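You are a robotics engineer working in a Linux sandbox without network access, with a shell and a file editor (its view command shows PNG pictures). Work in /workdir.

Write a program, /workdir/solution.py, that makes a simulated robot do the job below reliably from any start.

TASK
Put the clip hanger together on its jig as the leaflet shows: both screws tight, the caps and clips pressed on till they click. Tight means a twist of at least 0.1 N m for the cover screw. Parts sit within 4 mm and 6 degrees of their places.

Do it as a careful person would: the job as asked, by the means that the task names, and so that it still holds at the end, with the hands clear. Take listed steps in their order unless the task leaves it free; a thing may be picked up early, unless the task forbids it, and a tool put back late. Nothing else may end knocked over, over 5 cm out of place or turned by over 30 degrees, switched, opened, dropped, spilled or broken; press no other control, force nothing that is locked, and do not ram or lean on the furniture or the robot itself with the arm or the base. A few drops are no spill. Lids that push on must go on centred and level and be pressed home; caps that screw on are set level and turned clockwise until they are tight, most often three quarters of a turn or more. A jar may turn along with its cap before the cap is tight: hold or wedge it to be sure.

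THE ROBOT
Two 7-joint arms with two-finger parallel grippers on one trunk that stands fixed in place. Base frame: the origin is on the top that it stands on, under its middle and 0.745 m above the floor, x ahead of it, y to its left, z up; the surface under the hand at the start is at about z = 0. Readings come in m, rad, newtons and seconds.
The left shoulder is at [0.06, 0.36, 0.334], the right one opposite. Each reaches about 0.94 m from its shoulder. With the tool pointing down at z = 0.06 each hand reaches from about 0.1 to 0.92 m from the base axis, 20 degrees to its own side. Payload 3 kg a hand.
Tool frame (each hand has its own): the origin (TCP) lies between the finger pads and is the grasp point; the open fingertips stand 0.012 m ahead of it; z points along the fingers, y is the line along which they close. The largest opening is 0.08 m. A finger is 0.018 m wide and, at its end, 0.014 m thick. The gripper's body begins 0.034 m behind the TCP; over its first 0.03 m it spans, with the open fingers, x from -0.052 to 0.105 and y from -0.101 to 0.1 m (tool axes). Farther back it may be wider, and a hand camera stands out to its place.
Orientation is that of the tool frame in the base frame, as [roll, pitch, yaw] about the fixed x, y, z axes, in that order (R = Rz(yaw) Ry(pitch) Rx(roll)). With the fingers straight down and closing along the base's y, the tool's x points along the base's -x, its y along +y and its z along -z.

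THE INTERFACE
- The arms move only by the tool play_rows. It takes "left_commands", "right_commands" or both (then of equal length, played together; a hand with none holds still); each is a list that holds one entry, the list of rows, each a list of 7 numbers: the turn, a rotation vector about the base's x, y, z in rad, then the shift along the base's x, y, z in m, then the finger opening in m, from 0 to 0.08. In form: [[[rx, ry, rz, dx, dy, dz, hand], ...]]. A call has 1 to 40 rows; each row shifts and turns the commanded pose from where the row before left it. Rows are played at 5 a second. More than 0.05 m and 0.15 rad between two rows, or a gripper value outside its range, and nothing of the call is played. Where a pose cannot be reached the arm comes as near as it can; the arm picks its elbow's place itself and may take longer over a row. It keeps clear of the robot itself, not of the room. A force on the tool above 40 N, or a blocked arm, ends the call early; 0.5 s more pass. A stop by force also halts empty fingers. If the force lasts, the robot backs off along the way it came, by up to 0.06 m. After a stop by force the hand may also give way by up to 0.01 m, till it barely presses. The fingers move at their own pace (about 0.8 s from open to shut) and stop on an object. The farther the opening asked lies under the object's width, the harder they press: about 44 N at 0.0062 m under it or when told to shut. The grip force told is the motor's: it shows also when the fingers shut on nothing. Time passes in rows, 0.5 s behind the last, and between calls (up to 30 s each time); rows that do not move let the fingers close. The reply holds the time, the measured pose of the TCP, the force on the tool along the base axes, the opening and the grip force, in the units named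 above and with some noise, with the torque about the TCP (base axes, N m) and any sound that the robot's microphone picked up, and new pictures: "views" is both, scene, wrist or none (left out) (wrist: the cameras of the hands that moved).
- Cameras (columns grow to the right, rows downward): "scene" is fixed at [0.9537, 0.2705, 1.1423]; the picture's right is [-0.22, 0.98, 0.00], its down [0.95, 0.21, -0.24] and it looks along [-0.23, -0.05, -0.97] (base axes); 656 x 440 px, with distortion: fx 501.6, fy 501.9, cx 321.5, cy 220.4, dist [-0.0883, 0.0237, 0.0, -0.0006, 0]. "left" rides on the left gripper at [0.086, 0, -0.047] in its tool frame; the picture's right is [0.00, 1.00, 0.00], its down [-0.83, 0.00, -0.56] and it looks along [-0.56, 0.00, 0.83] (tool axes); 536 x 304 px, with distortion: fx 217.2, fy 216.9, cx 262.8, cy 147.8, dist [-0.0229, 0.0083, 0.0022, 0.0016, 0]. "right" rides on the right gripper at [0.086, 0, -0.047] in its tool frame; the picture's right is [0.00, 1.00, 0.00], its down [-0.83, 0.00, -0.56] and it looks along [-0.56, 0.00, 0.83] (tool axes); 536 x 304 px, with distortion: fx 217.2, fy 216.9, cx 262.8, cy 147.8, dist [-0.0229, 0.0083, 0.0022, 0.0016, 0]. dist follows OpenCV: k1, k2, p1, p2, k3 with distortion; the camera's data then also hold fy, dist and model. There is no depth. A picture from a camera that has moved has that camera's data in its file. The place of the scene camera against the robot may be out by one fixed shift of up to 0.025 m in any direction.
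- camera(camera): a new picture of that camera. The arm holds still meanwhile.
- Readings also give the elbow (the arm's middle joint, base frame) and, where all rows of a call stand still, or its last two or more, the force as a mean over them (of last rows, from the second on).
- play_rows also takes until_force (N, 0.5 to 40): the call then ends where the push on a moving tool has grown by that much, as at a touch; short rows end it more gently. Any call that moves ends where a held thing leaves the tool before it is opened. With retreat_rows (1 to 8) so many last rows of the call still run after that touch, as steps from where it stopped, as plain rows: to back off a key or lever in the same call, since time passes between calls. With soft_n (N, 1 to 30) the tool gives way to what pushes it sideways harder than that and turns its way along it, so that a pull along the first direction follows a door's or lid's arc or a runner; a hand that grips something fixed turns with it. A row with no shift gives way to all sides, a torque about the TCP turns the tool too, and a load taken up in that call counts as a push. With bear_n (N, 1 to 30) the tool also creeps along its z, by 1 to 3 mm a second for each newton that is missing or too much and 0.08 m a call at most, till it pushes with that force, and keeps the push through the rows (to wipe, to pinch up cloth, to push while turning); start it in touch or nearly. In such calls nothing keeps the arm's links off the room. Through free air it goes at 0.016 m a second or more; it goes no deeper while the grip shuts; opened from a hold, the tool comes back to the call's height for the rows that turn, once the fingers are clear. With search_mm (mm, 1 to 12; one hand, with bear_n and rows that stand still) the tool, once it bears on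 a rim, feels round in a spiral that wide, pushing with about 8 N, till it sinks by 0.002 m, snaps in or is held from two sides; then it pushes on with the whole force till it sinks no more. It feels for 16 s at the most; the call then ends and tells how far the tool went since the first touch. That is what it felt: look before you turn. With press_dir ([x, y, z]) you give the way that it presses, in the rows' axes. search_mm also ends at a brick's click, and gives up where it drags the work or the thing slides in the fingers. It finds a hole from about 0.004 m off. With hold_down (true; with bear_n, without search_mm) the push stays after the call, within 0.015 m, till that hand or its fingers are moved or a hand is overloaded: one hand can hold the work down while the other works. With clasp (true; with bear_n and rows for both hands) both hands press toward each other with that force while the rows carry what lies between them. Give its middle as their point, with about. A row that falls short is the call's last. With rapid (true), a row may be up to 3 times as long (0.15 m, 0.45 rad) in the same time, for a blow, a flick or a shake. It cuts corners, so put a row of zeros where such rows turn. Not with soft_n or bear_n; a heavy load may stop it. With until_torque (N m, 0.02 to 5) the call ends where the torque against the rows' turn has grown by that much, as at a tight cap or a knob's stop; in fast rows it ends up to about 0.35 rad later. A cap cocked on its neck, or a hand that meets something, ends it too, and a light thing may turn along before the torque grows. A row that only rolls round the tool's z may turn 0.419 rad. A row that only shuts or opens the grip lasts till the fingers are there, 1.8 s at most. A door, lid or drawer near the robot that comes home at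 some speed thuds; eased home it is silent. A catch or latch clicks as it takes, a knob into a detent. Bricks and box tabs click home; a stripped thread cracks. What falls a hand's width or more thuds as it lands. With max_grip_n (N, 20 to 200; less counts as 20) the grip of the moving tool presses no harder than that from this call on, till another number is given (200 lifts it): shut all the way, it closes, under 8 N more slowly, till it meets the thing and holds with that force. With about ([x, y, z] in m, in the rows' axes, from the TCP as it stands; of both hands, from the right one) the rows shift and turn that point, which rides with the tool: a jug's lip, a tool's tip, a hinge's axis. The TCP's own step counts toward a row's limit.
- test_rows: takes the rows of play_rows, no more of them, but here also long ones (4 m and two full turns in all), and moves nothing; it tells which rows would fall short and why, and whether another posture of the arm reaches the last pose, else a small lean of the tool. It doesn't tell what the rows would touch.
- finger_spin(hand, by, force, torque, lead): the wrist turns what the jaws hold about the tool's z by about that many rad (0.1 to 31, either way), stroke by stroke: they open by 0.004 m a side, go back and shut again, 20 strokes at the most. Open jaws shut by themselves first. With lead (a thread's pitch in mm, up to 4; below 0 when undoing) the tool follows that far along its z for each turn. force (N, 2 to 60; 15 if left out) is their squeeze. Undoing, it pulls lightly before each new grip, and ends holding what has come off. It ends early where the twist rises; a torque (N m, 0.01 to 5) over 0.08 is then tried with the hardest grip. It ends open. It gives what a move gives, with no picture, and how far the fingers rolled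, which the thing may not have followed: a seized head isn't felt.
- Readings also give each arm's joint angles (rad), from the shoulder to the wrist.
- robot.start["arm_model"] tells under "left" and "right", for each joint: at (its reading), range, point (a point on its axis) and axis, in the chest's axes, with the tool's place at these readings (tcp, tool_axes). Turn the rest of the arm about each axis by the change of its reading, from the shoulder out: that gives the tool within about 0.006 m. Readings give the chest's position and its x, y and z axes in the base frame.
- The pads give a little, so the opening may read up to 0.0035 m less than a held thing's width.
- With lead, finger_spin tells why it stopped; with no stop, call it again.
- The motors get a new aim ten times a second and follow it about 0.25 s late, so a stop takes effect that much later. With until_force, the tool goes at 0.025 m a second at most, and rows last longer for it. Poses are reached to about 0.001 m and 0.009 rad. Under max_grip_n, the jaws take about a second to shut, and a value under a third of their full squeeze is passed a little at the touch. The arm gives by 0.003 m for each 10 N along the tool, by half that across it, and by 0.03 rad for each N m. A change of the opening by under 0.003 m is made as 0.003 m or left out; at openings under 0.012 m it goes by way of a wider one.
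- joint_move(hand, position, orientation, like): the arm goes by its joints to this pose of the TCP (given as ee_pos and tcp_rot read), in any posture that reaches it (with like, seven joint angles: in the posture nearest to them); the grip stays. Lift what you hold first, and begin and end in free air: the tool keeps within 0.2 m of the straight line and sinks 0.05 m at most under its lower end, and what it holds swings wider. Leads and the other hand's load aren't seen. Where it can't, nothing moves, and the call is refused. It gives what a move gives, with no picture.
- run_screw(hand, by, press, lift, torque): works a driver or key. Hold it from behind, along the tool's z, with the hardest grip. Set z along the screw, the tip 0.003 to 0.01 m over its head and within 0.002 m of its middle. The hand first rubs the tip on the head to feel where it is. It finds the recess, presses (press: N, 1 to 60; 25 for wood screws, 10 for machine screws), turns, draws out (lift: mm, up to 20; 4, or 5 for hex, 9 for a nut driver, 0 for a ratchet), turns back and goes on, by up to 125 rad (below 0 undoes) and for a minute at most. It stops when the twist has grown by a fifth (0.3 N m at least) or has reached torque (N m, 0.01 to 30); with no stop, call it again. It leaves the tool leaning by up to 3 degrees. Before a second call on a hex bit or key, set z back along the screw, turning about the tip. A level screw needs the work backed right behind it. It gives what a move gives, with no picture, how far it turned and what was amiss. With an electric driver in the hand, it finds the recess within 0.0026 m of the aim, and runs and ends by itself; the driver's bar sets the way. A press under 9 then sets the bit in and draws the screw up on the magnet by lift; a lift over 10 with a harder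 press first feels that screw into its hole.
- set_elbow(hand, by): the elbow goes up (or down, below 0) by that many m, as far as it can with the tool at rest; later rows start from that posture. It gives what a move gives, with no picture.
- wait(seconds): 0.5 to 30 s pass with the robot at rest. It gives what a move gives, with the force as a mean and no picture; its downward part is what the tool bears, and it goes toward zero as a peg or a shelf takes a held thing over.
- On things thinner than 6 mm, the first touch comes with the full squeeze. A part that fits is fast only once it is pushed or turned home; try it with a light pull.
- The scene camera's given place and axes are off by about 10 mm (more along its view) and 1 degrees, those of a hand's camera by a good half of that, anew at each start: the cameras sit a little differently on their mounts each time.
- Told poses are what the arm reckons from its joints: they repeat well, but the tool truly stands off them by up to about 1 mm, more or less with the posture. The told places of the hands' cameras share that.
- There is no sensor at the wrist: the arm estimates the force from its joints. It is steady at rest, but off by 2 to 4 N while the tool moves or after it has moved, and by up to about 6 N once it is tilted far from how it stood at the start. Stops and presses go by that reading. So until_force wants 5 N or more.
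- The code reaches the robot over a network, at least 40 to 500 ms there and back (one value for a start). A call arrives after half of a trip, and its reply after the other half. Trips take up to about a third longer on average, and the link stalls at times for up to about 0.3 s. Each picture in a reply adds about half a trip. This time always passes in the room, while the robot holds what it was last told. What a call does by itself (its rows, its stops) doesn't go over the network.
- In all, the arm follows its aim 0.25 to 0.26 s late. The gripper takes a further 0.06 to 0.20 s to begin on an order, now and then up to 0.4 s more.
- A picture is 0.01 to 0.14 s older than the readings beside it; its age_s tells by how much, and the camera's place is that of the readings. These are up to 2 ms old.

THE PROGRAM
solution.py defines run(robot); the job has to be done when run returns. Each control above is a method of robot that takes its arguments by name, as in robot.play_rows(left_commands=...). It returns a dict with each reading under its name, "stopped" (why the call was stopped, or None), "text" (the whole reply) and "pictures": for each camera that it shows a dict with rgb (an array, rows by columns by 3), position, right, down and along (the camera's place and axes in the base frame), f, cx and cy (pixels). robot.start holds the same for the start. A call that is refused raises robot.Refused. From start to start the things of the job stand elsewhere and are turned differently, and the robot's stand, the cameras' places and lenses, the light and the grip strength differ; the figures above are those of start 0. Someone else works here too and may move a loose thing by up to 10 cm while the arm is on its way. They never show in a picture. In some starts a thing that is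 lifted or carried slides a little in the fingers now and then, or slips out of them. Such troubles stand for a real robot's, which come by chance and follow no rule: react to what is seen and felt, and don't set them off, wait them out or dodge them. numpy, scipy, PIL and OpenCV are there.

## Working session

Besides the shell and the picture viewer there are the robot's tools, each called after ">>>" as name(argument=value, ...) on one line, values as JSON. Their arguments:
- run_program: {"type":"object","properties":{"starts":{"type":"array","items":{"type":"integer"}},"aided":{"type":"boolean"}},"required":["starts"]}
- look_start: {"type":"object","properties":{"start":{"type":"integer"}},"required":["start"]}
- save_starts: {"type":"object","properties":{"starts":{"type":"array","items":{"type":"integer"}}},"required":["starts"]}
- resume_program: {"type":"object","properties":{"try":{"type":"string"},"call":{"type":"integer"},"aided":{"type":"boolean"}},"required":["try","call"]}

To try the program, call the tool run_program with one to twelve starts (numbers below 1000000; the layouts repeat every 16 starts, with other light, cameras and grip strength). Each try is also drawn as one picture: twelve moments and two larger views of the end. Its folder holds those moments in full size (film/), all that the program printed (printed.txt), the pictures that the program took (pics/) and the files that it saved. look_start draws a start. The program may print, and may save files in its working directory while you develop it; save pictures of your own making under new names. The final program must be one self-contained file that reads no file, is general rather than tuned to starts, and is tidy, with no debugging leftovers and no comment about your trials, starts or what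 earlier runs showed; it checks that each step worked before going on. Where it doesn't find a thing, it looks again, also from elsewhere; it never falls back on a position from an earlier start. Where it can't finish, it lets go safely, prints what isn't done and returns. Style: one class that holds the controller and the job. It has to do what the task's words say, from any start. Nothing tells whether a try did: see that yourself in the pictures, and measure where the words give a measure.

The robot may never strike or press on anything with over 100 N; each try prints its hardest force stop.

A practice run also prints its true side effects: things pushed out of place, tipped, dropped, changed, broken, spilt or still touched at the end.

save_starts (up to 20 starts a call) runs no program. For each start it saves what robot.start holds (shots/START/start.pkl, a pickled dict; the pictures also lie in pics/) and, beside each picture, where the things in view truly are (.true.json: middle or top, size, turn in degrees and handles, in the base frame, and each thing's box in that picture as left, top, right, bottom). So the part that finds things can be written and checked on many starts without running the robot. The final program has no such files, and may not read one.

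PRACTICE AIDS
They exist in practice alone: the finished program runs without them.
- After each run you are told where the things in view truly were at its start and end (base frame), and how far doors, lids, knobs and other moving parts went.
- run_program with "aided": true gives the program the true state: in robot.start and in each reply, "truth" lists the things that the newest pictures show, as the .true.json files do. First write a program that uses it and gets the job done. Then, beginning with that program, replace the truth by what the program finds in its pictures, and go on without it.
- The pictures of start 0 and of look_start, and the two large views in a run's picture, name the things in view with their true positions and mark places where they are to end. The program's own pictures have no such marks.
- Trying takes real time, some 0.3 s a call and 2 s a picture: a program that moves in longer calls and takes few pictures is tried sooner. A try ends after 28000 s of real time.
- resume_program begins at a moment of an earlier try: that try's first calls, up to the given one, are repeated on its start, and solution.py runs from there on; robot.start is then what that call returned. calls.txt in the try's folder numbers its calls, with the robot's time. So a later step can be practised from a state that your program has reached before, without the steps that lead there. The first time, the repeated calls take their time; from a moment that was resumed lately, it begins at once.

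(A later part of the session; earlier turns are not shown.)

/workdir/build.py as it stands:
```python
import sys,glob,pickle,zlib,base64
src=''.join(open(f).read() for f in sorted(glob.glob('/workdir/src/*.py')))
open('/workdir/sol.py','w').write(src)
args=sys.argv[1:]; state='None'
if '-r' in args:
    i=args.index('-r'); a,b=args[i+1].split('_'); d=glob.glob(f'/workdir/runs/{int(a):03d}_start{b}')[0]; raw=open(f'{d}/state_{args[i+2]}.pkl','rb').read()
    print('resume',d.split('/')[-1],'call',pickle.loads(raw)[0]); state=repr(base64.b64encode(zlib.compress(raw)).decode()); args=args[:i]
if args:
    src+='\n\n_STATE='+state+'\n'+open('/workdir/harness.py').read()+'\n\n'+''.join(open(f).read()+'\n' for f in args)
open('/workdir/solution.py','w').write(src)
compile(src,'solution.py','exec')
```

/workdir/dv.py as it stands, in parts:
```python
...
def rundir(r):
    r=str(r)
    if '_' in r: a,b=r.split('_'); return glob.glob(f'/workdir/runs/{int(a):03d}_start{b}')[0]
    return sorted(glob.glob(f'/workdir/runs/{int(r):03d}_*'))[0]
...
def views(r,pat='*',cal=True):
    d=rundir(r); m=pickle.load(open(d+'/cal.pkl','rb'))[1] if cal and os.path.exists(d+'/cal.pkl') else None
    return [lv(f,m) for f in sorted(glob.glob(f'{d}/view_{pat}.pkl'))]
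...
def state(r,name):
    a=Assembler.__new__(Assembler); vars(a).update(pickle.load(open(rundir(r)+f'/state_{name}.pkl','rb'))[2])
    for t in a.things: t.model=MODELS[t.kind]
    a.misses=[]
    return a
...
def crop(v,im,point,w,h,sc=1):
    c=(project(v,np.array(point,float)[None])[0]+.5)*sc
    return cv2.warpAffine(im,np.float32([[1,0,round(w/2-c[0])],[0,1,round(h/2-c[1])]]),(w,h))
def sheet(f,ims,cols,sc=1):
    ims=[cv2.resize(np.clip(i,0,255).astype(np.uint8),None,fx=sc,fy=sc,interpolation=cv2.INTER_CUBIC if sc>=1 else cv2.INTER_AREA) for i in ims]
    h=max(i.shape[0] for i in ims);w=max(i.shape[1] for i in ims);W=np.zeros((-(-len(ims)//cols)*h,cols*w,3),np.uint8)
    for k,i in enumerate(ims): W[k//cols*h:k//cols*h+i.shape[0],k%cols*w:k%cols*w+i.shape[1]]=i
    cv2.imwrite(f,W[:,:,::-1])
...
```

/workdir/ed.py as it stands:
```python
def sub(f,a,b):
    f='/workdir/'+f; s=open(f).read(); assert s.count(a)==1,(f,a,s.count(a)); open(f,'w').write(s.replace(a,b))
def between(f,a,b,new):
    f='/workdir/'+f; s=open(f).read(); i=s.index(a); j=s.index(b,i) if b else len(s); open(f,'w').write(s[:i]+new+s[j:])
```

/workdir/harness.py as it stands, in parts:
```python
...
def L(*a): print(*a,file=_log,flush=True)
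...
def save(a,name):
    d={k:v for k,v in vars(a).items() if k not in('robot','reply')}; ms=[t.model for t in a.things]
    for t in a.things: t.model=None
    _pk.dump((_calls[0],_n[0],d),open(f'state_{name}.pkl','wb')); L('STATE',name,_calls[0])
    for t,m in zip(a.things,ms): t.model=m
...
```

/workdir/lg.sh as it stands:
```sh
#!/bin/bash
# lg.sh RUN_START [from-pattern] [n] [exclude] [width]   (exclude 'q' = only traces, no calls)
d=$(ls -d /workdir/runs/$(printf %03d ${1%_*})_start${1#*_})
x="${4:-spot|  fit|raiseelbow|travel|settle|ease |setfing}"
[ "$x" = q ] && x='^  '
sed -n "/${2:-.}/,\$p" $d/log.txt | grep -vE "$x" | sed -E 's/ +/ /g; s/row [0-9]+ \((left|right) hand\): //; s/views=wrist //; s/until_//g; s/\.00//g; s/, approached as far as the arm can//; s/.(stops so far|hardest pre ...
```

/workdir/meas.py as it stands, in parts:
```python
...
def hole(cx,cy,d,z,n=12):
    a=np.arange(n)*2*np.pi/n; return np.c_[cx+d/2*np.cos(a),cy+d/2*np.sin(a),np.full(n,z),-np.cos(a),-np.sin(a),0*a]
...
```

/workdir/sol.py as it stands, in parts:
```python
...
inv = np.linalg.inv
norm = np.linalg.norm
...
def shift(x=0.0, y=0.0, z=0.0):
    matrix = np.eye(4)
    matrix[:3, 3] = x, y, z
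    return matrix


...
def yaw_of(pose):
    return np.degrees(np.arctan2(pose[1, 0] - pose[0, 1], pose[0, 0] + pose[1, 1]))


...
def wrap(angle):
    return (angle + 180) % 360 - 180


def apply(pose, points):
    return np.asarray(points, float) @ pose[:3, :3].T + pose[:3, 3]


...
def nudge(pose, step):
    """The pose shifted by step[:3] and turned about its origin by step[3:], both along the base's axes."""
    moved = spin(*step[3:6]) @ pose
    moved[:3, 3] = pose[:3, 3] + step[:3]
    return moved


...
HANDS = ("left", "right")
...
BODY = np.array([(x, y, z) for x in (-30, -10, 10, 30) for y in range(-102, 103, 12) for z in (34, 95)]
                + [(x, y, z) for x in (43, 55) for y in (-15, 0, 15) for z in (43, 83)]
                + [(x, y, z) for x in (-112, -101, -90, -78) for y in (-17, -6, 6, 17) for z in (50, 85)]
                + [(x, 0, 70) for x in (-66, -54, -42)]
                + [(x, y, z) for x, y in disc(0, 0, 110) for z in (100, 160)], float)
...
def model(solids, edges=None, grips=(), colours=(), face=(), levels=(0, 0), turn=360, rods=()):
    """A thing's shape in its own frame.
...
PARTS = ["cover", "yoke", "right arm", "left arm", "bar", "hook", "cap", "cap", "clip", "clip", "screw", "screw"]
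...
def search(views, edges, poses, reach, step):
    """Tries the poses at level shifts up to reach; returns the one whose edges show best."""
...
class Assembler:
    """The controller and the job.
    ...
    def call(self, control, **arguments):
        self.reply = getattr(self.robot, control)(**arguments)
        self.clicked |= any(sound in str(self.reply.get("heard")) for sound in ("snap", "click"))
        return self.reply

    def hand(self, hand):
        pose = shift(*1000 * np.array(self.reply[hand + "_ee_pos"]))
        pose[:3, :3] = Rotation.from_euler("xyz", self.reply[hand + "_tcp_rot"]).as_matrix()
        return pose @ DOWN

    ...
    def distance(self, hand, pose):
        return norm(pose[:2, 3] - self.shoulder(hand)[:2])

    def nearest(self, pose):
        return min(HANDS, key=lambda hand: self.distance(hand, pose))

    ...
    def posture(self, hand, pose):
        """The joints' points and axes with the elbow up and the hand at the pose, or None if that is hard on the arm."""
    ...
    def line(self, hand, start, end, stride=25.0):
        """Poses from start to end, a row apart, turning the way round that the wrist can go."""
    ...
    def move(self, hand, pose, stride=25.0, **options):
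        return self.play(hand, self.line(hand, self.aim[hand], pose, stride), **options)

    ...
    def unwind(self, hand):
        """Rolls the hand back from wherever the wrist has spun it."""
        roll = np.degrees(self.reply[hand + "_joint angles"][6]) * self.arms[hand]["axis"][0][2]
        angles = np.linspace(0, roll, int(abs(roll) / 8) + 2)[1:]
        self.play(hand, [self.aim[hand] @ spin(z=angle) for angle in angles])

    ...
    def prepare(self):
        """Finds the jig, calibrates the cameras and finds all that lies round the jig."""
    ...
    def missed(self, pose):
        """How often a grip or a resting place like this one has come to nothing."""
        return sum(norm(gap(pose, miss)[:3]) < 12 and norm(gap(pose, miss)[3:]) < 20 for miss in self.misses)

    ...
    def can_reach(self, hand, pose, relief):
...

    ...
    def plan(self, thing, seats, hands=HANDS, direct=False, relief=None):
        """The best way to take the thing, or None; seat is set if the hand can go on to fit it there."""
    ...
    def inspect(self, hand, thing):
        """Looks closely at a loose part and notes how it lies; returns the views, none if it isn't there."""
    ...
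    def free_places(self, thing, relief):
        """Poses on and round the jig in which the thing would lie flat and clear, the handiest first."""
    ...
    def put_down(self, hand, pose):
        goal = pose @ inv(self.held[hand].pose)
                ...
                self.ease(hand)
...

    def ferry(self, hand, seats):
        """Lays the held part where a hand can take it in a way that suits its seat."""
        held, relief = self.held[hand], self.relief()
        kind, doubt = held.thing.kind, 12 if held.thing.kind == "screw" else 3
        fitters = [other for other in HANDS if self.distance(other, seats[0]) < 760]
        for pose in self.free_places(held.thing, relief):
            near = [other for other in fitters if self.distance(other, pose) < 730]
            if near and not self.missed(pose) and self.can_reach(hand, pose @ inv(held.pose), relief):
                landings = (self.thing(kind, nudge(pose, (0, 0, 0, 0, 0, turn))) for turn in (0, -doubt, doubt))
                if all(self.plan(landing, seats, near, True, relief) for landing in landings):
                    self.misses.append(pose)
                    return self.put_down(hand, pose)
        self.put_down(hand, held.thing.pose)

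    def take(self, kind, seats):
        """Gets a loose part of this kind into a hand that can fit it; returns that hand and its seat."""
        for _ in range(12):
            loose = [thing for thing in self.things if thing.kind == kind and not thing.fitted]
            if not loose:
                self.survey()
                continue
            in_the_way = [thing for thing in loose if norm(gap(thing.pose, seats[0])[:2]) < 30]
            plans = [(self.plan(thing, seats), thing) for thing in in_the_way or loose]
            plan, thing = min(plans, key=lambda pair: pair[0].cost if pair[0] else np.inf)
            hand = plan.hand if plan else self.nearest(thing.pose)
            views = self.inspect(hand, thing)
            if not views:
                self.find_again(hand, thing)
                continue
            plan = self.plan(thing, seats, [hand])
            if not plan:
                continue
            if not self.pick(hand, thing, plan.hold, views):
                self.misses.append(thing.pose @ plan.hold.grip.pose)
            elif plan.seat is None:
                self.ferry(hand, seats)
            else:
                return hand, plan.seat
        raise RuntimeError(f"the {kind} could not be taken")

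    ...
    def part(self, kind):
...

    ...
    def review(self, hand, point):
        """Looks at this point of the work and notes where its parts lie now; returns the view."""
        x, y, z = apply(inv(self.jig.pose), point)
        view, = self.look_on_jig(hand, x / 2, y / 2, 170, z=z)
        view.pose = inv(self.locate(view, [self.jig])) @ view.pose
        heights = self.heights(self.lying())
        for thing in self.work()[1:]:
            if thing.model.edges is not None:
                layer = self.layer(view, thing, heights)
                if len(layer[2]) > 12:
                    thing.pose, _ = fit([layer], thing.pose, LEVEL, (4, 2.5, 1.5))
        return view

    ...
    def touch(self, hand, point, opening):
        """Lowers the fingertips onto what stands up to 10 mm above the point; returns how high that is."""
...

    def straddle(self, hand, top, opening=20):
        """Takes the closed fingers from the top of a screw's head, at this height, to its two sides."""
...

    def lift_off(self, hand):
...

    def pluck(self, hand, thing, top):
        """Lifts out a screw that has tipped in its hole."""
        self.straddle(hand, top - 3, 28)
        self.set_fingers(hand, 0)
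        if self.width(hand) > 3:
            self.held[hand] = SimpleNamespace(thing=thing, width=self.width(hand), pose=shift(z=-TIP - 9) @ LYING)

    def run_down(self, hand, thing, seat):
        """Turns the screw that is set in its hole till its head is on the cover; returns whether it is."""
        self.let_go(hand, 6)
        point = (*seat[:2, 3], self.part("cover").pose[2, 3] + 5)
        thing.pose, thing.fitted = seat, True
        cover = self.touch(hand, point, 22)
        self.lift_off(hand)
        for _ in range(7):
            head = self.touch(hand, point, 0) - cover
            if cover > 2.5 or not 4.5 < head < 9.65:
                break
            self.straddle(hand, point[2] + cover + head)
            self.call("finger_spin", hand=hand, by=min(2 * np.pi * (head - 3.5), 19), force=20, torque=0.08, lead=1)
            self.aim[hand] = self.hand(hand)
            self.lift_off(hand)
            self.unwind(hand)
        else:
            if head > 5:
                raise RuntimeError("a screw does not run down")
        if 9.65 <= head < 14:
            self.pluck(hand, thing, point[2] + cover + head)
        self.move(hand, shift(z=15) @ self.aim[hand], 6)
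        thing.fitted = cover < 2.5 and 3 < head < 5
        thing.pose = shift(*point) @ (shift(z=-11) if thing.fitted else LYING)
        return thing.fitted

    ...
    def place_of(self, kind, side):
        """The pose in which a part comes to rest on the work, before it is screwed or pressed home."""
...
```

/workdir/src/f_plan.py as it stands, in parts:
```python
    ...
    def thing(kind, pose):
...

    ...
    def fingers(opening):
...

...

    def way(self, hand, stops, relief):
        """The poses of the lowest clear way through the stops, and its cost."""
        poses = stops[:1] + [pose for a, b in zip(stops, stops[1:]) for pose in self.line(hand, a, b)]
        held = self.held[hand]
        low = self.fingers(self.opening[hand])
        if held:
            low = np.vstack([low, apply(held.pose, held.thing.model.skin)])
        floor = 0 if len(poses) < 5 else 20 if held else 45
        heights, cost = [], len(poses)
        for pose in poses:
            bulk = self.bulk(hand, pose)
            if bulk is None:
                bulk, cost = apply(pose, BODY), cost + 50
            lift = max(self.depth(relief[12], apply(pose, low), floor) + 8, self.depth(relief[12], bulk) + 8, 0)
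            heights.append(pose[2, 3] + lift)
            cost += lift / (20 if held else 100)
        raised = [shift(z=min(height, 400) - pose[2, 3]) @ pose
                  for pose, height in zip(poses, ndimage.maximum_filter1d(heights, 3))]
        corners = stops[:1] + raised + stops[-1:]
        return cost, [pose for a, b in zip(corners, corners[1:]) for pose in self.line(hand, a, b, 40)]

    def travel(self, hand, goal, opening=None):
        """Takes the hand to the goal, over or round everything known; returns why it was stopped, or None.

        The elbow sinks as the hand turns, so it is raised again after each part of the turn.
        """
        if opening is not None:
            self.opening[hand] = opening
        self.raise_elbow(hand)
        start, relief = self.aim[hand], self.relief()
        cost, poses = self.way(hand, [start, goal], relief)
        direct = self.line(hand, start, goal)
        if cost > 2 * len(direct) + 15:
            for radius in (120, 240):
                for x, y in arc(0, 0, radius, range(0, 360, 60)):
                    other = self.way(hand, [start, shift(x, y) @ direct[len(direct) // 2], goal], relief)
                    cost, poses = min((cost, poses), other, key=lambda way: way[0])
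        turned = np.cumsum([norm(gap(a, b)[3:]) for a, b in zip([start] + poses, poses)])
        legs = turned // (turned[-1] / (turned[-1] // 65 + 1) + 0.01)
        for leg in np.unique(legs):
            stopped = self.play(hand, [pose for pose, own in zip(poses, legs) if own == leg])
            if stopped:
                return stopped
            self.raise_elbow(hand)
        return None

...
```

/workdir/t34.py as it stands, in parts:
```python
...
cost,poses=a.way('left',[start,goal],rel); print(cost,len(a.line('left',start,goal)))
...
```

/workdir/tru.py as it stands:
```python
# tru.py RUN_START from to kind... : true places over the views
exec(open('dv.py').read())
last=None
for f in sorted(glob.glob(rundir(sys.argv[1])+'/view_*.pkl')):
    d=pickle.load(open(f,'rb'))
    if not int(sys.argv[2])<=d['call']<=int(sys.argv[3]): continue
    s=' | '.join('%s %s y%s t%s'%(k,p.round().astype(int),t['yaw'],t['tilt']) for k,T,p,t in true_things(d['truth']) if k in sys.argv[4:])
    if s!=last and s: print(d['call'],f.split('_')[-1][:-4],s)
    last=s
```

```bash
cd /workdir && cat > t36.py <<'E'
exec(open('dv.py').read())
import re
for d in sorted(glob.glob('runs/045_*')):
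    r='45_'+d.split('start')[1]; log=open(d+'/log.txt').read()
    for side,st,step in((1,'cover','screw1'),(-1,'screw1','screw2')):
        a=state(r,st); y=a.place_of('screw',side); c=a.part('cover').pose; c=min((apply(c,(s*24,0,0)) for s in(1,-1)),key=lambda p:norm(p-y[:3,3]))
        t=log.split('STEP '+step)[1].split('STEP')[0]
        m=re.search(r'aim_at .*-> \((\S+) (\S+).*\n(?:(?:  .*)\n)*lower .* -> (\S+)\n(?:  .*\n)*(feel)?',t)
        if not m: continue
        aim=np.array([float(m[1]),float(m[2])]); seg=t[m.start():].split('\ninsert')[0]
        pos=re.findall(r'#\d+ \d+s (lower|feel) .*?\((\S+) (\S+) (\S+)',seg)
        print(r,side,'cover-yoke',(c-y[:3,3])[:2].round(1),'h',m[3],[(k,(np.array([float(x),float(yy)])-aim).round(1).tolist()) for k,x,yy,z in pos])
E
python3 t36.py
```

```text
(no output)
```

```bash
cd /workdir && sed -n '/STEP screw1/,/^insert/p' runs/045_start241/log.txt | tail -22 | cut -c1-150
```

```text
take screw [(666.6 194.6 29.2 y89.6 t0.0) (666.6 194.6 29.2 y119.6 t0.0) (666.6 194.6 29.2 y149.6 t0.0) (666.6 194.6 29.2 y179.6 t0.0) (666.6 194.6 29
   #360 724s raiseelbow l set_elbow by=0.30 (651.5 19.2 27.1 y-114.0 t44.7) w9.5 F [-1. -2.  7.] q-0.2/431  {'left hand out of reach, approached as fa
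   #361 726s travel l   (653.8 73.6 56.5 y-68.7 t38.3) w9.5 F [ 0. -1. -1.] q-0.4/493  
   #362 728s raiseelbow l set_elbow by=0.30 (654.4 74.3 56.7 y-68.7 t38.2) w9.5 F [ 0.  0. -0.] q-0.2/499  {'left hand out of reach, approached as far
   #363 730s travel l   (656.9 129.0 63.5 y-23.1 t33.1) w9.5 F [ 0. -2.  0.] q-0.3/529  
   #364 730s raiseelbow l set_elbow by=0.30 (657.0 129.2 63.7 y-23.2 t33.1) w9.5 F [ 0. -2. -0.] q-0.3/529  {'left hand out of reach, approached as fa
   #365 733s travel l   (660.8 191.7 81.4 y29.5 t29.1) w9.5 F [ 0. -2. -0.] q-0.5/549  
   #366 734s raiseelbow l set_elbow by=0.30 (660.2 191.2 80.9 y29.4 t29.1) w9.5 F [-0.  1.  0.] q-0.4/554  {'left hand out of reach, approached as far
   #367 735s aimat l  views=wrist (660.2 191.0 80.9 y29.5 t29.1) w9.5 F [-0.  1.  0.] q-0.4/554  
  fit locate [70, 3, 120, 65, 68] 0.89 [ 0.09  0.04  0.36 -0.38  0.18 -0.  ]
aim_at left (666.6 194.6 29.2 y29.6 t0.0) -> (660.1 191.3 50.8 y29.6 t29.0) 
   #368 736s insert l   (660.3 191.7 62.2 y29.5 t29.1) w9.5 F [-0. -0.  1.] q-0.4/542  
   #369 737s aimat l  views=wrist (660.2 191.5 62.2 y29.5 t29.1) w9.5 F [-0.  0.  0.] q-0.4/542  
  fit locate [69, 3, 120, 63, 68] 0.83 [ 0.37 -0.04  0.32 -0.36  0.14 -0.03]
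aim_at left (666.6 194.6 29.2 y29.6 t0.0) -> (660.2 191.5 50.8 y29.5 t29.0) 
   #370 739s settle l   (660.2 191.9 59.4 y29.7 t29.3) w9.5 F [1. 1. 3.] q-0.4/540  
   #371 741s lower l  until_f=7.00 (660.5 191.2 56.7 y29.7 t29.3) w9.5 F [ 1. -1.  2.] q-0.4/539 row 7 (left hand): TOUCH 
   #372 742s ease l   (660.5 191.2 56.7 y29.7 t29.4) w9.5 F [ 1. -1.  1.] q-0.4/539  
lower left (660.2 191.5 50.8 y29.5 t29.0) 4 -> 5.94 
   #373 746s feel l  bear_n=10.00 search_=3.00 press_d=[0 0 -1] (659.3 191.4 50.0 y29.2 t28.9) w9.5 F [-1.  0.  1.] q-0.4/535 row 2 (left hand): SANK 
feel left (660.2 191.5 50.8 y29.5 t29.0) -> -0.76 
insert left (666.6 194.6 29.2 y29.6 t0.0) 6 -> True 
```

```bash
cd /workdir && cat > t36.py <<'E'
exec(open('dv.py').read())
for d in sorted(glob.glob('runs/045_*')):
    r='45_'+d.split('start')[1]
    a=state(r,'leftarm'); b=state(r,'cover'); J=inv(a.jig.pose)
    f=lambda T:'%5.1f %5.1f %5.1f'%(*(J@T)[:2,3],wrap(2*yaw_of(J@T))/2)
    print(r,'yoke',f(a.part('yoke').pose),'| after',f(b.part('yoke').pose),'| cover',f(b.part('cover').pose))
E
python3 t36.py
```

```text
45_239 yoke   0.3   0.1   0.0 | after   0.3   0.1   0.0 | cover  -0.2  -0.3  -0.1
45_240 yoke   0.3  -0.1   0.0 | after   0.3   0.3  -0.1 | cover   0.2  -0.6  -0.0
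45_241 yoke   0.7  -0.5  -0.4 | after   0.7  -0.5  -0.4 | cover   0.8  -0.1  -0.5
45_242 yoke   0.6  -0.1  -0.4 | after   0.6  -0.1  -0.4 | cover   0.1  -0.9  -0.1
45_243 yoke   0.6  -0.1   0.2 | after   0.6  -0.1   0.2 | cover   0.5  -0.9   0.4
45_244 yoke   0.6  -0.1   0.1 | after   0.7  -1.8   3.5 | cover   0.4   0.1   0.3
45_245 yoke   0.1   0.2  -0.1 | after   0.1   0.2  -0.1 | cover  -0.7   0.4  -0.1
45_247 yoke  -0.2   0.3  -0.1 | after  -0.2   0.3  -0.1 | cover  -0.8  -0.5   0.1
45_248 yoke  -0.1  -0.5   0.1 | after  -0.1   0.5  -0.1 | cover  -0.9   0.6   0.1
45_250 yoke   0.1  -0.4  -0.3 | after   0.0  -3.0  -3.4 | cover   0.5  -0.4   1.0
45_251 yoke  -0.2  -0.1  -0.3 | after  -0.2  -0.8  -1.7 | cover  -0.9   0.1  -0.1
45_252 yoke   0.2  -0.2  -0.5 | after   0.2  -0.2  -0.5 | cover   0.4  -0.2  -0.5
```

```bash
cd /workdir && cat ed.py && cat > e1.py <<'E'
from ed import *
sub('i_fit','''            if thing.model.edges is not None:
                layer = self.layer(view, thing, heights)
                if len(layer[2]) > 12:
''','''            if thing.model.edges is not None:
                layer = self.layer(view, thing, heights)
                if len(layer[2]) > max(len(thing.model.edges) / 3, 12):
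''')
between('i_fit','''        for _ in range(7):
            head = self.touch''','''        self.move(hand, shift(z=15) @ self.aim[hand], 6)
''','''        heads = [np.inf] * 2
        while True:
            head = self.touch(hand, point, 0) - cover
            if cover > 2.5 or not 4.5 < head < min(9.65, heads[-2] - 0.7):
                break
            heads.append(head)
            self.straddle(hand, point[2] + cover + head)
            self.call("finger_spin", hand=hand, by=min(2 * np.pi * (head - 3.5), 19), force=20, torque=0.08, lead=1)
            self.aim[hand] = self.hand(hand)
            self.lift_off(hand)
            self.unwind(hand)
        if cover < 2.5 and 5 <= head < 8 and len(heads) > 2:
            raise RuntimeError("a screw does not run down")
        if 8 <= head < 14:
            self.pluck(hand, thing, point[2] + cover + head)
''')
sub('i_fit','"""Lifts out a screw that has tipped in its hole."""','"""Lifts out a screw that has not found its thread."""')
between('f_plan','''    def way(self''','''    def travel(self''','''    def hoist(self, hand, pose, low, floor, relief):
        """The pose, raised till the arm and the low points on the hand are clear, and the cost of its posture."""
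        pose = shift(z=max(self.depth(relief[12], apply(pose, low), floor) + 8, 0)) @ pose
        for _ in range(8):
            bulk = self.bulk(hand, pose)
            depth = self.depth(relief[12], apply(pose, BODY) if bulk is None else bulk)
            if depth < -6 or pose[2, 3] > 400:
                break
            pose = shift(z=min(depth + 10, 60)) @ pose
        return pose, 50 * (bulk is None) + 200 * (depth > 0)

    def way(self, hand, stops, relief):
        """The poses of the lowest clear way through the stops, and its cost."""
        flat = stops[:1] + [pose for a, b in zip(stops, stops[1:]) for pose in self.line(hand, a, b)]
        held = self.held[hand]
        low = self.fingers(self.opening[hand])
        if held:
            low = np.vstack([low, apply(held.pose, held.thing.model.skin)])
        floor = 0 if len(flat) < 5 else 20 if held else 45
        poses = flat
        for _ in range(2):
            poses, costs = zip(*(self.hoist(hand, pose, low, floor, relief) for pose in poses))
            heights = np.array([pose[2, 3] for pose in poses])
            if poses[0] is not None and _ == 0:
                poses = [shift(z=lift) @ pose for pose, lift in zip(poses, ndimage.maximum_filter1d(heights, 3) - heights)]
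        lift = sum(raised[2, 3] - pose[2, 3] for raised, pose in zip(poses, flat))
        corners = [stops[0], *poses, stops[-1]]
        return (len(flat) + sum(costs) + lift / (20 if held else 100),
                [pose for a, b in zip(corners, corners[1:]) for pose in self.line(hand, a, b, 40)])

''')
between('f_plan','''        poses = flat
''','''        lift = sum(''','''        heights = [self.hoist(hand, pose, low, floor, relief)[0][2, 3] for pose in flat]
        poses, costs = zip(*(self.hoist(hand, shift(z=height - pose[2, 3]) @ pose, low, floor, relief)
                             for pose, height in zip(flat, ndimage.maximum_filter1d(heights, 3))))
''')
between('h_pick','''    def ferry(self''','''    def take(self''','''    def ferry(self, hand, seats):
        """Lays the held part where a hand that reaches its seat can take it, if possible in a way that suits that seat."""
        held, relief = self.held[hand], self.relief()
        kind, doubt = held.thing.kind, 12 if held.thing.kind == "screw" else 3
        fitters = [other for other in HANDS if self.distance(other, seats[0]) < 760]
        places = self.free_places(held.thing, relief)
        for direct in (True, False):
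            for pose in places:
                near = [other for other in fitters if self.distance(other, pose) < 730]
                if near and not self.missed(pose) and self.can_reach(hand, pose @ inv(held.pose), relief):
                    landings = (self.thing(kind, nudge(pose, (0, 0, 0, 0, 0, turn))) for turn in (0, -doubt, doubt))
                    if all(self.plan(landing, seats, near, direct, relief) for landing in landings):
                        self.misses.append(pose)
                        return self.put_down(hand, pose)
        self.put_down(hand, held.thing.pose)

''')
E
python3 e1.py && python3 build.py && sed -n '/def hoist/,/def travel/p' src/f_plan.py && python3 t34.py | sed -n '1p;/^$/,$p' | cut -c1-70
```

```text
def sub(f,a,b):
    f='/workdir/'+f; s=open(f).read(); assert s.count(a)==1,(f,a,s.count(a)); open(f,'w').write(s.replace(a,b))
def between(f,a,b,new):
    f='/workdir/'+f; s=open(f).read(); i=s.index(a); j=s.index(b,i) if b else len(s); open(f,'w').write(s[:i]+new+s[j:])Traceback (most recent call last):
  File "/workdir/e1.py", line 2, in <module>
    sub('i_fit','''            if thing.model.edges is not None:
    ~~~^^^^^^^^^^^^^^^^^^^^^^^^^^^^^^^^^^^^^^^^^^^^^^^^^^^^^^^^^
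                    layer = self.layer(view, thing, heights)
                    ^^^^^^^^^^^^^^^^^^^^^^^^^^^^^^^^^^^^^^^^
    ...<3 lines>...
                    if len(layer[2]) > max(len(thing.model.edges) / 3, 12):
                    ^^^^^^^^^^^^^^^^^^^^^^^^^^^^^^^^^^^^^^^^^^^^^^^^^^^^^^^
    ''')
    ^^^^
  File "/workdir/ed.py", line 2, in sub
    f='/workdir/'+f; s=open(f).read(); assert s.count(a)==1,(f,a,s.count(a)); open(f,'w').write(s.replace(a,b))
                       ~~~~^^^
FileNotFoundError: [Errno 2] No such file or directory: '/workdir/i_fit'
```

```bash
cd /workdir && sed -i "s#f='/workdir/'+f;#f='/workdir/'+(f if '.' in f else 'src/'+f+'.py');#" ed.py && python3 e1.py && python3 build.py && sed -n '/def hoist/,/def travel/p' src/f_plan.py && python3 t34.py | sed -n '1p;/^$/,$p' | cut -c1-70
```

```text
    def hoist(self, hand, pose, low, floor, relief):
        """The pose, raised till the arm and the low points on the hand are clear, and the cost of its posture."""
        pose = shift(z=max(self.depth(relief[12], apply(pose, low), floor) + 8, 0)) @ pose
        for _ in range(8):
            bulk = self.bulk(hand, pose)
            depth = self.depth(relief[12], apply(pose, BODY) if bulk is None else bulk)
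            if depth < -6 or pose[2, 3] > 400:
                break
            pose = shift(z=min(depth + 10, 60)) @ pose
        return pose, 50 * (bulk is None) + 200 * (depth > 0)

    def way(self, hand, stops, relief):
        """The poses of the lowest clear way through the stops, and its cost."""
        flat = stops[:1] + [pose for a, b in zip(stops, stops[1:]) for pose in self.line(hand, a, b)]
        held = self.held[hand]
        low = self.fingers(self.opening[hand])
        if held:
            low = np.vstack([low, apply(held.pose, held.thing.model.skin)])
        floor = 0 if len(flat) < 5 else 20 if held else 45
        heights = [self.hoist(hand, pose, low, floor, relief)[0][2, 3] for pose in flat]
        poses, costs = zip(*(self.hoist(hand, shift(z=height - pose[2, 3]) @ pose, low, floor, relief)
                             for pose, height in zip(flat, ndimage.maximum_filter1d(heights, 3))))
        lift = sum(raised[2, 3] - pose[2, 3] for raised, pose in zip(poses, flat))
        corners = [stops[0], *poses, stops[-1]]
        return (len(flat) + sum(costs) + lift / (20 if held else 100),
                [pose for a, b in zip(corners, corners[1:]) for pose in self.line(hand, a, b, 40)])

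    def travel(self, hand, goal, opening=None):
207.23687584845908 19

105.915901777407
(445.3 -212.4 38.8 y-153.0 t45.0) -30 -30 [ 377. -230.   30.] [[187.0,
(445.3 -212.4 62.4 y-153.0 t45.0) -54 -54 [ 377. -230.   54.] [[184.0,
(468.7 -211.4 83.8 y-148.1 t42.7) -77 -27 [ 401. -234.   77.] [[193.0,
(492.1 -210.5 105.8 y-143.2 t40.5) -44 -25 [356. -76. 316.] [[201.0, 1
(503.8 -210.0 130.0 y-140.7 t39.5) -64 -46 [364. -69. 336.] [[202.0, 1
(515.5 -209.5 154.1 y-138.3 t38.4) -65 -48 [358. -69. 337.] [[204.0, 1
(538.9 -208.6 160.2 y-133.4 t36.4) -68 -28 [365. -60. 340.] [[214.0, 1
(562.3 -207.6 162.0 y-128.5 t34.4) -28 -11 [354. -75. 300.] [[225.0, 1
(585.7 -206.7 163.9 y-123.6 t32.6) -27 -11 [364. -66. 299.] [[236.0, 1
(609.1 -205.7 163.9 y-118.7 t30.9) -25 -9 [373. -61. 297.] [[247.0, 14
(632.5 -204.7 163.9 y-113.8 t29.4) -23 -13 [369. -66. 295.] [[258.0, 1
(655.9 -203.8 160.8 y-108.9 t28.0) -23 -19 [379. -71. 295.] [[270.0, 1
(679.3 -202.8 146.6 y-103.9 t26.9) -18 -18 [376. -71. 290.] [[283.0, 1
(678.2 -179.1 134.7 y-101.4 t26.4) -16 -10 [376. -63. 288.] [[285.0, 1
(677.2 -155.4 133.1 y-98.8 t26.0) -31 -13 [378. -43. 293.] [[285.0, 16
(676.2 -131.6 128.0 y-96.2 t25.6) -41 -22 [363. -24. 313.] [[286.0, 17
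(675.1 -107.9 114.3 y-93.6 t25.3) -37 -16 [387. -37. 285.] [[289.0, 18
(674.1 -84.1 97.5 y-91.0 t25.1) -34 -12 [371.  -9. 296.] [[293.0, 196.
1.359574794769287 ms
```

```bash
cd /workdir && ls -d runs/*_start{6,22,214,230} 2>/dev/null; W=500 python3 an.py 36 230; python3 an.py 33 214; cat x_scr.py; cat > t37.py <<'E'
exec(open('dv.py').read())
for r in('33_214','36_230'):
    a=state(r,'prep'); print([(t.kind,apply(t.pose,t.model.middle).round()) for t in a.things if t.kind in('screw','board')]); print(sorted(os.path.basename(f) for f in glob.glob(rundir(r)+'/state*')))
E
python3 t37.py; python3 tru.py 36_230 0 130 screw | head -8
```

```text
runs/009_start22
runs/010_start6
runs/033_start214
runs/036_start230
runs/044_start230
230 296 |yoke@96 f |hook@143 f f f f f f f f f f f f
214 555 |yoke@77 SLIP@86 f |hook@110 |right@131 |lefta@151 |cover@171 f |s1@209 f LEANT@273 BLOCKED@273 f JOINT@352 JOINT@353 JOINT@354 norun_down@357 JOINT@359 JOINT@362 JOINT@365 JOINT@368 JOINT@371 JOINT@374 JOINT@377 JOINT@380 JOINT@383 JOINT@386 JOINT@391 JOINT@395 JOINT@399 JOINT@403 JOINT@407 JOINT@412 JOINT@415 JOINT@418 JOINT@421 JOINT@424 JOINT@427 JOINT@430 JOINT@434 MEET@435 JOINT@438 JOINT@442 JOINT@447 JOINT@451 JOINT@456 JOINT@459 JOINT@462 JOINT@465 JOINT@468 JOINT@471 JOINT@474 JOINT@479 JOINT@483 JOINT@48
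def T_(a,kind,near=None,r=40):
    o=[(p.round().astype(int).tolist(),t['tilt']) for k,T,p,t in true_things(a.reply.get('truth')) if k==kind and (near is None or norm(p[:2]-near[:2])<r)]
    return o
def run(robot):
    a=Assembler(robot); out=[]
    try:
        a.prepare(); a.fit_part('yoke',0,5); a.fit_part('cover',0,5); save(a,'cover')
        for i in range(6):
            place=a.place_of('screw',(1,-1)[i%2]); seats=[place@spin(z=y) for y in range(0,360,30)]
            L('STEP',i); hand,seat=a.take('screw',seats); thing=a.held[hand].thing; a.clicked=False
            if not a.insert(hand,seat,6):
                out.append('noins')
                if a.held[hand]: a.ferry(hand,seats)
                continue
            a.snap(hand); b=T_(a,'screw',seat[:3,3]); z=a.hand(hand)[2,3]
            a.let_go(hand,6); a.snap(hand); c=T_(a,'screw',seat[:3,3],80)
            out.append('%s %.1f>%s'%(b and (b[0][0][2],b[0][1]),z,c and min(c,key=lambda q:norm(q[0][:2]-seat[:2,3]))[1]))
            point=(*seat[:2,3],35); thing.pose,thing.fitted=seat,True
            head=a.touch(hand,point,0); thing.fitted=False; thing.pose=shift(*point)@LYING
            if head>5:
                a.pluck(hand,thing,35+head); a.move(hand,shift(z=15)@a.aim[hand],6); a.snap(hand); L('PLUCK',T_(a,'screw',seat[:3,3]),T_(a,'yoke'))
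                y=T_(a,'yoke')
                if y and y[0][0][2]>25: out.append('YOKE UP'); a.move(hand,shift(z=-15)@a.aim[hand],6); a.let_go(hand); break
                if a.held[hand]: a.ferry(hand,seats)
    except Exception as e: L(_tb.format_exc()); out.append(str(e))
    print(' '.join(out)); out=[]
    for kind in ('cap','cap','clip','clip'):
        try:
            th=[t for t in a.things if t.kind==kind and not t.fitted][0]
            for k in range(2):
                hand=a.nearest(th.pose); vs=a.inspect(hand,th); plan=a.plan(th,[],[hand])
                if not vs or not plan or not a.pick(hand,th,plan.hold,vs): break
                free=a.free_places(th,a.relief()); free=[p for p in free if norm(p[:2,3]-th.pose[:2,3])>50 and a.can_reach(hand,p@inv(a.held[hand].pose),a.relief())][0]
                g=shift(z=25)@free@inv(a.held[hand].pose); a.carry(hand,shift(30,0,0)@g)
                v=(8,20)[k]; a.held[hand]=None; a.play(hand,[shift(30-v*j)@g for j in range(1,5)],a.width(hand)+8); th.pose=free
                a.move(hand,shift(z=40)@a.aim[hand]); a.look(hand,free[:3,3],200,a.bearing(hand,free)); c=T_(a,kind,free[:3,3],120)
                c=min(c,key=lambda q:norm(q[0][:2]-free[:2,3])) if c else None; out.append('%s%d:%s'%(kind[:2],v,c and c[1]))
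                if not c or c[1]>10: break
                th.pose=shift(*(np.array(c[0][:2])-apply(free,th.model.middle)[:2]))@free
            th.fitted=True
        except Exception as e: L(_tb.format_exc()); out.append(str(e)[:30])
    print(' '.join(out))
[('board', array([ 594., -210.,    9.])), ('screw', array([ 748., -221.,   12.])), ('screw', array([ 670., -366.,    4.]))]
['state_cover.pkl', 'state_hook.pkl', 'state_leftarm.pkl', 'state_prep.pkl', 'state_rightarm.pkl', 'state_yoke.pkl']
[('board', array([ 595., -210.,    9.])), ('screw', array([ 750., -218.,    4.])), ('screw', array([ 669., -365.,    4.]))]
['state_prep.pkl', 'state_yoke.pkl']
0 findjig screw [ 672 -365    4] y-49.0 t74 | screw [ 747 -219    8] y15.0 t29
```

```bash
cd /workdir && cat > x_a.py <<'E'
def run(robot):
    a=Assembler(robot)
    try:
        a.prepare(); a.done=['prep']; save(a,'prep')
        print([(t.kind[:5],apply(t.pose,t.model.middle)[:2].round().astype(int).tolist()) for t in a.things if t.kind in PARTS+['leaflet']])
        for t in [t for t in a.things if t.kind=='screw']:
            a.inspect(a.nearest(t.pose),t)
    except Exception as e: L(_tb.format_exc()); print(e)
E
python3 build.py x_a.py
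```

```text
(no output)
```

>>> run_program(starts=[246,262,249], aided=true)

```text
start 246: the program ran to its end; ended at 318 s after 137 calls; force stops 0; side effects: none; picture: runs/046_start246/film.png
truly, at the start (base frame, m): pinned yoke middle [0.67, -0.174, 0.02], turned 177.0 degrees; brass hook middle [0.415, -0.261, 0.01], turned 121.0 degrees; left hanger arm middle [0.73, -0.077, 0.017], turned 177.0 degrees; right hanger arm middle [0.697, 0.425, 0.017], turned 18.0 degrees; yoke cover middle [0.516, -0.165, 0.021], turned 177.0 degrees; cranked trouser bar middle [0.559, 0.531, 0.008], turned -179.0 degrees; cover screw middle [0.672, -0.365, 0.004], turned -49.0 degrees; cover screw middle [0.747, -0.219, 0.008], turned 15.0 degrees; domed cap middle [0.519, 0.094, 0.008], turned -150.0 degrees; trouser clip middle [0.698, 0.673, 0.007], turned -139.0 degrees; domed cap middle [0.555, 0.403, 0.008], turned 79.0 degrees; trouser clip middle [0.706, 0.592, 0.007], turned 80.0 degrees; leaflet middle [0.389, 0.185, 0.133], turned 90.0 degrees; fittings board middle [0.596, -0.21, 0.009], turned 87.0 degrees; stubby screwdriver middle [0.498, 0.632, 0.052], turned -96.0 degrees
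truly, at the end (base frame, m): pinned yoke middle [0.67, -0.174, 0.02], turned 177.0 degrees; brass hook middle [0.415, -0.261, 0.01], turned 121.0 degrees; left hanger arm middle [0.73, -0.077, 0.017], turned 177.0 degrees; right hanger arm middle [0.697, 0.425, 0.017], turned 18.0 degrees; cranked trouser bar middle [0.559, 0.531, 0.008], turned -179.0 degrees; cover screw middle [0.672, -0.365, 0.004], turned -49.0 degrees; cover screw middle [0.747, -0.219, 0.008], turned 15.0 degrees; domed cap middle [0.519, 0.094, 0.008], turned -150.0 degrees; trouser clip middle [0.698, 0.673, 0.007], turned -139.0 degrees; domed cap middle [0.555, 0.403, 0.008], turned 79.0 degrees; trouser clip middle [0.706, 0.592, 0.007], turned 80.0 degrees; fittings board middle [0.596, -0.21, 0.009], turned 87.0 degrees; stubby screwdriver middle [0.498, 0.632, 0.052], turned -96.0 degrees; screwdriver stand middle [0.498, 0.634, 0.019], turned 88.0 degrees
[('leafl', [389, 184]), ('yoke', [672, -175]), ('cover', [516, -165]), ('right', [698, 425]), ('left ', [732, -79]), ('bar', [561, 530]), ('hook', [415, -260]), ('cap', [519, 94]), ('cap', [555, 403]), ('clip', [698, 672]), ('clip', [704, 593]), ('screw', [750, -220]), ('screw', [669, -366])]

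start 262: the program ran to its end; ended at 301 s after 142 calls; force stops 0; side effects: none; picture: runs/046_start262/film.png
truly, at the start (base frame, m): pinned yoke middle [0.67, -0.174, 0.02], turned 177.0 degrees; brass hook middle [0.415, -0.261, 0.01], turned 121.0 degrees; left hanger arm middle [0.73, -0.077, 0.017], turned 177.0 degrees; right hanger arm middle [0.697, 0.425, 0.017], turned 18.0 degrees; yoke cover middle [0.516, -0.165, 0.021], turned 177.0 degrees; cranked trouser bar middle [0.559, 0.531, 0.008], turned -179.0 degrees; cover screw middle [0.672, -0.365, 0.004], turned -49.0 degrees; cover screw middle [0.747, -0.219, 0.008], turned 15.0 degrees; domed cap middle [0.519, 0.094, 0.008], turned -150.0 degrees; trouser clip middle [0.698, 0.673, 0.007], turned -139.0 degrees; domed cap middle [0.555, 0.403, 0.008], turned 79.0 degrees; trouser clip middle [0.706, 0.592, 0.007], turned 80.0 degrees; leaflet middle [0.389, 0.185, 0.133], turned 90.0 degrees; fittings board middle [0.596, -0.21, 0.009], turned 87.0 degrees; stubby screwdriver middle [0.498, 0.632, 0.052], turned -96.0 degrees; screwdriver stand middle [0.498, 0.634, 0.019], turned 88.0 degrees
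truly, at the end (base frame, m): pinned yoke middle [0.67, -0.174, 0.02], turned 177.0 degrees; brass hook middle [0.415, -0.261, 0.01], turned 121.0 degrees; left hanger arm middle [0.73, -0.077, 0.017], turned 177.0 degrees; right hanger arm middle [0.697, 0.425, 0.017], turned 18.0 degrees; cranked trouser bar middle [0.559, 0.531, 0.008], turned -179.0 degrees; cover screw middle [0.672, -0.365, 0.004], turned -49.0 degrees; cover screw middle [0.747, -0.219, 0.008], turned 15.0 degrees; domed cap middle [0.519, 0.094, 0.008], turned -150.0 degrees; trouser clip middle [0.698, 0.673, 0.007], turned -139.0 degrees; domed cap middle [0.555, 0.403, 0.008], turned 79.0 degrees; trouser clip middle [0.706, 0.592, 0.007], turned 80.0 degrees; fittings board middle [0.596, -0.21, 0.009], turned 87.0 degrees; stubby screwdriver middle [0.498, 0.632, 0.052], turned -96.0 degrees; screwdriver stand middle [0.498, 0.634, 0.019], turned 88.0 degrees
[('leafl', [389, 185]), ('yoke', [670, -175]), ('cover', [515, -166]), ('right', [698, 425]), ('left ', [730, -78]), ('bar', [560, 529]), ('hook', [414, -261]), ('cap', [554, 402]), ('cap', [518, 93]), ('clip', [704, 592]), ('clip', [699, 670]), ('screw', [749, -219]), ('screw', [670, -366])]

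start 249: the program ran to its end; ended at 333 s after 148 calls; force stops 0; side effects: none; picture: runs/046_start249/film.png
truly, at the start (base frame, m): pinned yoke middle [0.461, -0.384, 0.02], turned 164.0 degrees; brass hook middle [0.294, -0.452, 0.01], turned -35.0 degrees; left hanger arm middle [0.437, -0.232, 0.017], turned 153.0 degrees; right hanger arm middle [0.475, 0.269, 0.017], turned 11.0 degrees; yoke cover middle [0.312, -0.34, 0.021], turned 164.0 degrees; cranked trouser bar middle [0.413, 0.386, 0.008], turned 179.0 degrees; cover screw middle [0.567, -0.337, 0.004], turned -158.0 degrees; domed cap middle [0.54, 0.103, 0.008], turned 58.0 degrees; trouser clip middle [0.47, 0.557, 0.007], turned 165.0 degrees; domed cap middle [0.279, 0.542, 0.008], turned 73.0 degrees; trouser clip middle [0.167, 0.211, 0.007], turned -133.0 degrees; fittings board middle [0.38, -0.401, 0.009], turned 74.0 degrees; leaflet middle [0.194, -0.058, 0.133], turned 90.0 degrees
truly, at the end (base frame, m): pinned yoke middle [0.461, -0.384, 0.02], turned 164.0 degrees; brass hook middle [0.294, -0.452, 0.01], turned -35.0 degrees; left hanger arm middle [0.437, -0.232, 0.017], turned 153.0 degrees; right hanger arm middle [0.475, 0.269, 0.017], turned 11.0 degrees; yoke cover middle [0.312, -0.34, 0.021], turned 164.0 degrees; cranked trouser bar middle [0.413, 0.386, 0.008], turned 179.0 degrees; cover screw middle [0.567, -0.337, 0.004], turned -158.0 degrees; domed cap middle [0.54, 0.103, 0.008], turned 58.0 degrees; trouser clip middle [0.47, 0.557, 0.007], turned 165.0 degrees; domed cap middle [0.279, 0.542, 0.008], turned 73.0 degrees; trouser clip middle [0.167, 0.211, 0.007], turned -133.0 degrees; fittings board middle [0.38, -0.401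, 0.009], turned 74.0 degrees; stubby screwdriver middle [0.209, 0.469, 0.052], turned -61.0 degrees; screwdriver stand middle [0.208, 0.471, 0.019], turned 123.0 degrees; leaflet middle [0.194, -0.058, 0.133], turned 90.0 degrees
[('leafl', [193, -58]), ('yoke', [461, -383]), ('cover', [312, -339]), ('right', [474, 269]), ('left ', [439, -235]), ('bar', [412, 386]), ('hook', [293, -452]), ('cap', [278, 542]), ('cap', [539, 103]), ('clip', [468, 555]), ('clip', [167, 209]), ('screw', [371, -434]), ('screw', [569, -339])]
```

```bash
cd /workdir && for s in 246 262 249; do ./lg.sh 46_$s "STATE prep" 30 q 200 | grep -v ^STATE| sed 's/ y0.0 t74.0//g'; done; W=300 python3 an.py 46;  cat > t37.py <<'E'
exec(open('dv.py').read())
ims=[]
for r in('46_246','46_262'):
  for v in views(r,'*inspect'):
    if norm(v.pose[:2,3]-(747,-219))<140: ims.append(crop(v,cv2.resize(v.raw,None,fx=5,fy=5,interpolation=cv2.INTER_CUBIC),(747,-219,8),240,240,5))
sheet('v/a.png',ims,4)
E
python3 t37.py
```

```text
seek [v35 v36] screw [ 750. -219.7 4.3] 60 screw(742.8 -219.7 2.2) True -> (742.8 -222.7 2.2) 
measure screw(742.8 -219.7 2.2) (742.8 -222.7 2.2) [v35 v36] -> [0.40 (740.4 -209.4 10.2 y-69.0 t74.0)] err [-4. 2.8 4.3] yaw 0.0 tilt 29
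measure screw(742.8 -219.7 2.2) (742.8 -219.7 2.2) [v35 v36] -> [0.40 (740.4 -209.4 10.2 y-69.0 t74.0)] err [-4. 2.8 4.3] yaw 0.0 tilt 29
seek [v35 v36] screw [ 750. -219.7 4.3] 60 screw(742.8 -219.7 2.2) False -> (742.8 -222.7 2.2) 
measure screw(742.8 -219.7 2.2) (742.8 -222.7 2.2) [v35 v36] -> [0.40 (740.4 -209.4 10.2 y-69.0 t74.0)] err [-4. 2.8 4.3] yaw 0.0 tilt 29
measure screw(742.8 -219.7 2.2) (742.8 -219.7 2.2) [v35 v36] -> [0.40 (740.4 -209.4 10.2 y-69.0 t74.0)] err [-4. 2.8 4.3] yaw 0.0 tilt 29
inspect right screw(742.8 -219.7 2.2) -> [] 
seek [v37 v38] screw [ 669.2 -366.5 4.3] 60 screw(662.0 -366.5 2.2) True -> (665.0 -367.5 2.2) 
measure screw(662.0 -366.5 2.2) (665.0 -367.5 2.2) [v37 v38] -> [0.64 (679.9 -366.8 2.2 y177.0 t74.0)] err [ 0.7 -1.5 0.3] yaw 0.0 tilt 74
measure screw(662.0 -366.5 2.2) (662.0 -366.5 2.2) [v37 v38] -> [0.65 (679.9 -366.8 2.2 y177.0 t74.0)] err [ 0.7 -1.5 0.3] yaw 0.0 tilt 74
inspect right screw(679.9 -366.8 2.2 y177.0 t74.0) -> [v37 v38] 
seek [v35 v36] screw [ 749.3 -218.9 4.3] 60 screw(742.1 -218.9 2.2) True -> (736.1 -215.9 2.2) 
measure screw(742.1 -218.9 2.2) (736.1 -215.9 2.2) [v35 v36] -> [0.40 (739.2 -209.2 10.2 y-69.0 t74.0)] err [-5.2 3.1 4.3] yaw 0.0 tilt 29
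measure screw(742.1 -218.9 2.2) (742.1 -218.9 2.2) [v35 v36] -> [0.39 (739.2 -208.7 10.2 y-69.0 t74.0)] err [-5.2 3.6 4.3] yaw 0.0 tilt 29
seek [v35 v36] screw [ 749.3 -218.9 4.3] 60 screw(742.1 -218.9 2.2) False -> (736.1 -215.9 2.2) 
measure screw(742.1 -218.9 2.2) (736.1 -215.9 2.2) [v35 v36] -> [0.40 (739.2 -209.2 10.2 y-69.0 t74.0)] err [-5.2 3.1 4.3] yaw 0.0 tilt 29
measure screw(742.1 -218.9 2.2) (742.1 -218.9 2.2) [v35 v36] -> [0.39 (739.2 -208.7 10.2 y-69.0 t74.0)] err [-5.2 3.6 4.3] yaw 0.0 tilt 29
inspect right screw(742.1 -218.9 2.2) -> [] 
seek [v37 v38] screw [ 670.3 -365.9 4.3] 60 screw(663.1 -365.9 2.2) True -> (661.1 -364.9 2.2) 
measure screw(663.1 -365.9 2.2) (661.1 -364.9 2.2) [v37 v38] -> [0.71 (679.0 -366.8 2.2 y177.0 t74.0)] err [-0.2 -1.4 0.3] yaw 0.0 tilt 74
measure screw(663.1 -365.9 2.2) (663.1 -365.9 2.2) [v37 v38] -> [0.71 (679.0 -367.2 2.2 y174.0 t74.0)] err [-0.2 -1.4 0.3] yaw 0.0 tilt 74
inspect right screw(679.0 -366.8 2.2 y177.0 t74.0) -> [v37 v38] 
seek [v35 v36] screw [ 371.5 -433.7 12.3] 60 screw(364.3 -433.7 10.2) True -> (365.3 -428.7 10.2) 
measure screw(364.3 -433.7 10.2) (365.3 -428.7 10.2) [v35 v36] -> [0.66 (373.5 -420.0 10.2 y-90.0 t74.0)] err [-0.5 0.8 0.3] yaw 0.0 tilt 74
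measure screw(364.3 -433.7 10.2) (364.3 -433.7 10.2) [v35 v36] -> [0.67 (373.5 -420.0 10.2 y-90.0 t74.0)] err [-0.5 0.8 0.3] yaw 0.0 tilt 74
inspect right screw(373.5 -420.0 10.2 y-90.0 t74.0) -> [v35 v36] 
seek [v37 v38] screw [ 569.4 -338.9 4.3] 60 screw(562.2 -338.9 2.2) True -> (562.2 -337.9 2.2) 
measure screw(562.2 -338.9 2.2) (562.2 -337.9 2.2) [v37 v38] -> [0.69 (560.1 -333.8 2.2 y-21.0 t74.0)] err [-0.1 0.6 0.3] yaw -0.0 tilt 74
measure screw(562.2 -338.9 2.2) (562.2 -338.9 2.2) [v37 v38] -> [0.69 (560.1 -333.8 2.2 y-21.0 t74.0)] err [-0.1 0.6 0.3] yaw -0.0 tilt 74
inspect right screw(560.1 -333.8 2.2 y-21.0 t74.0) -> [v37 v38] 
246 137 unseen@129
249 148 
262 142 unseen@134
```

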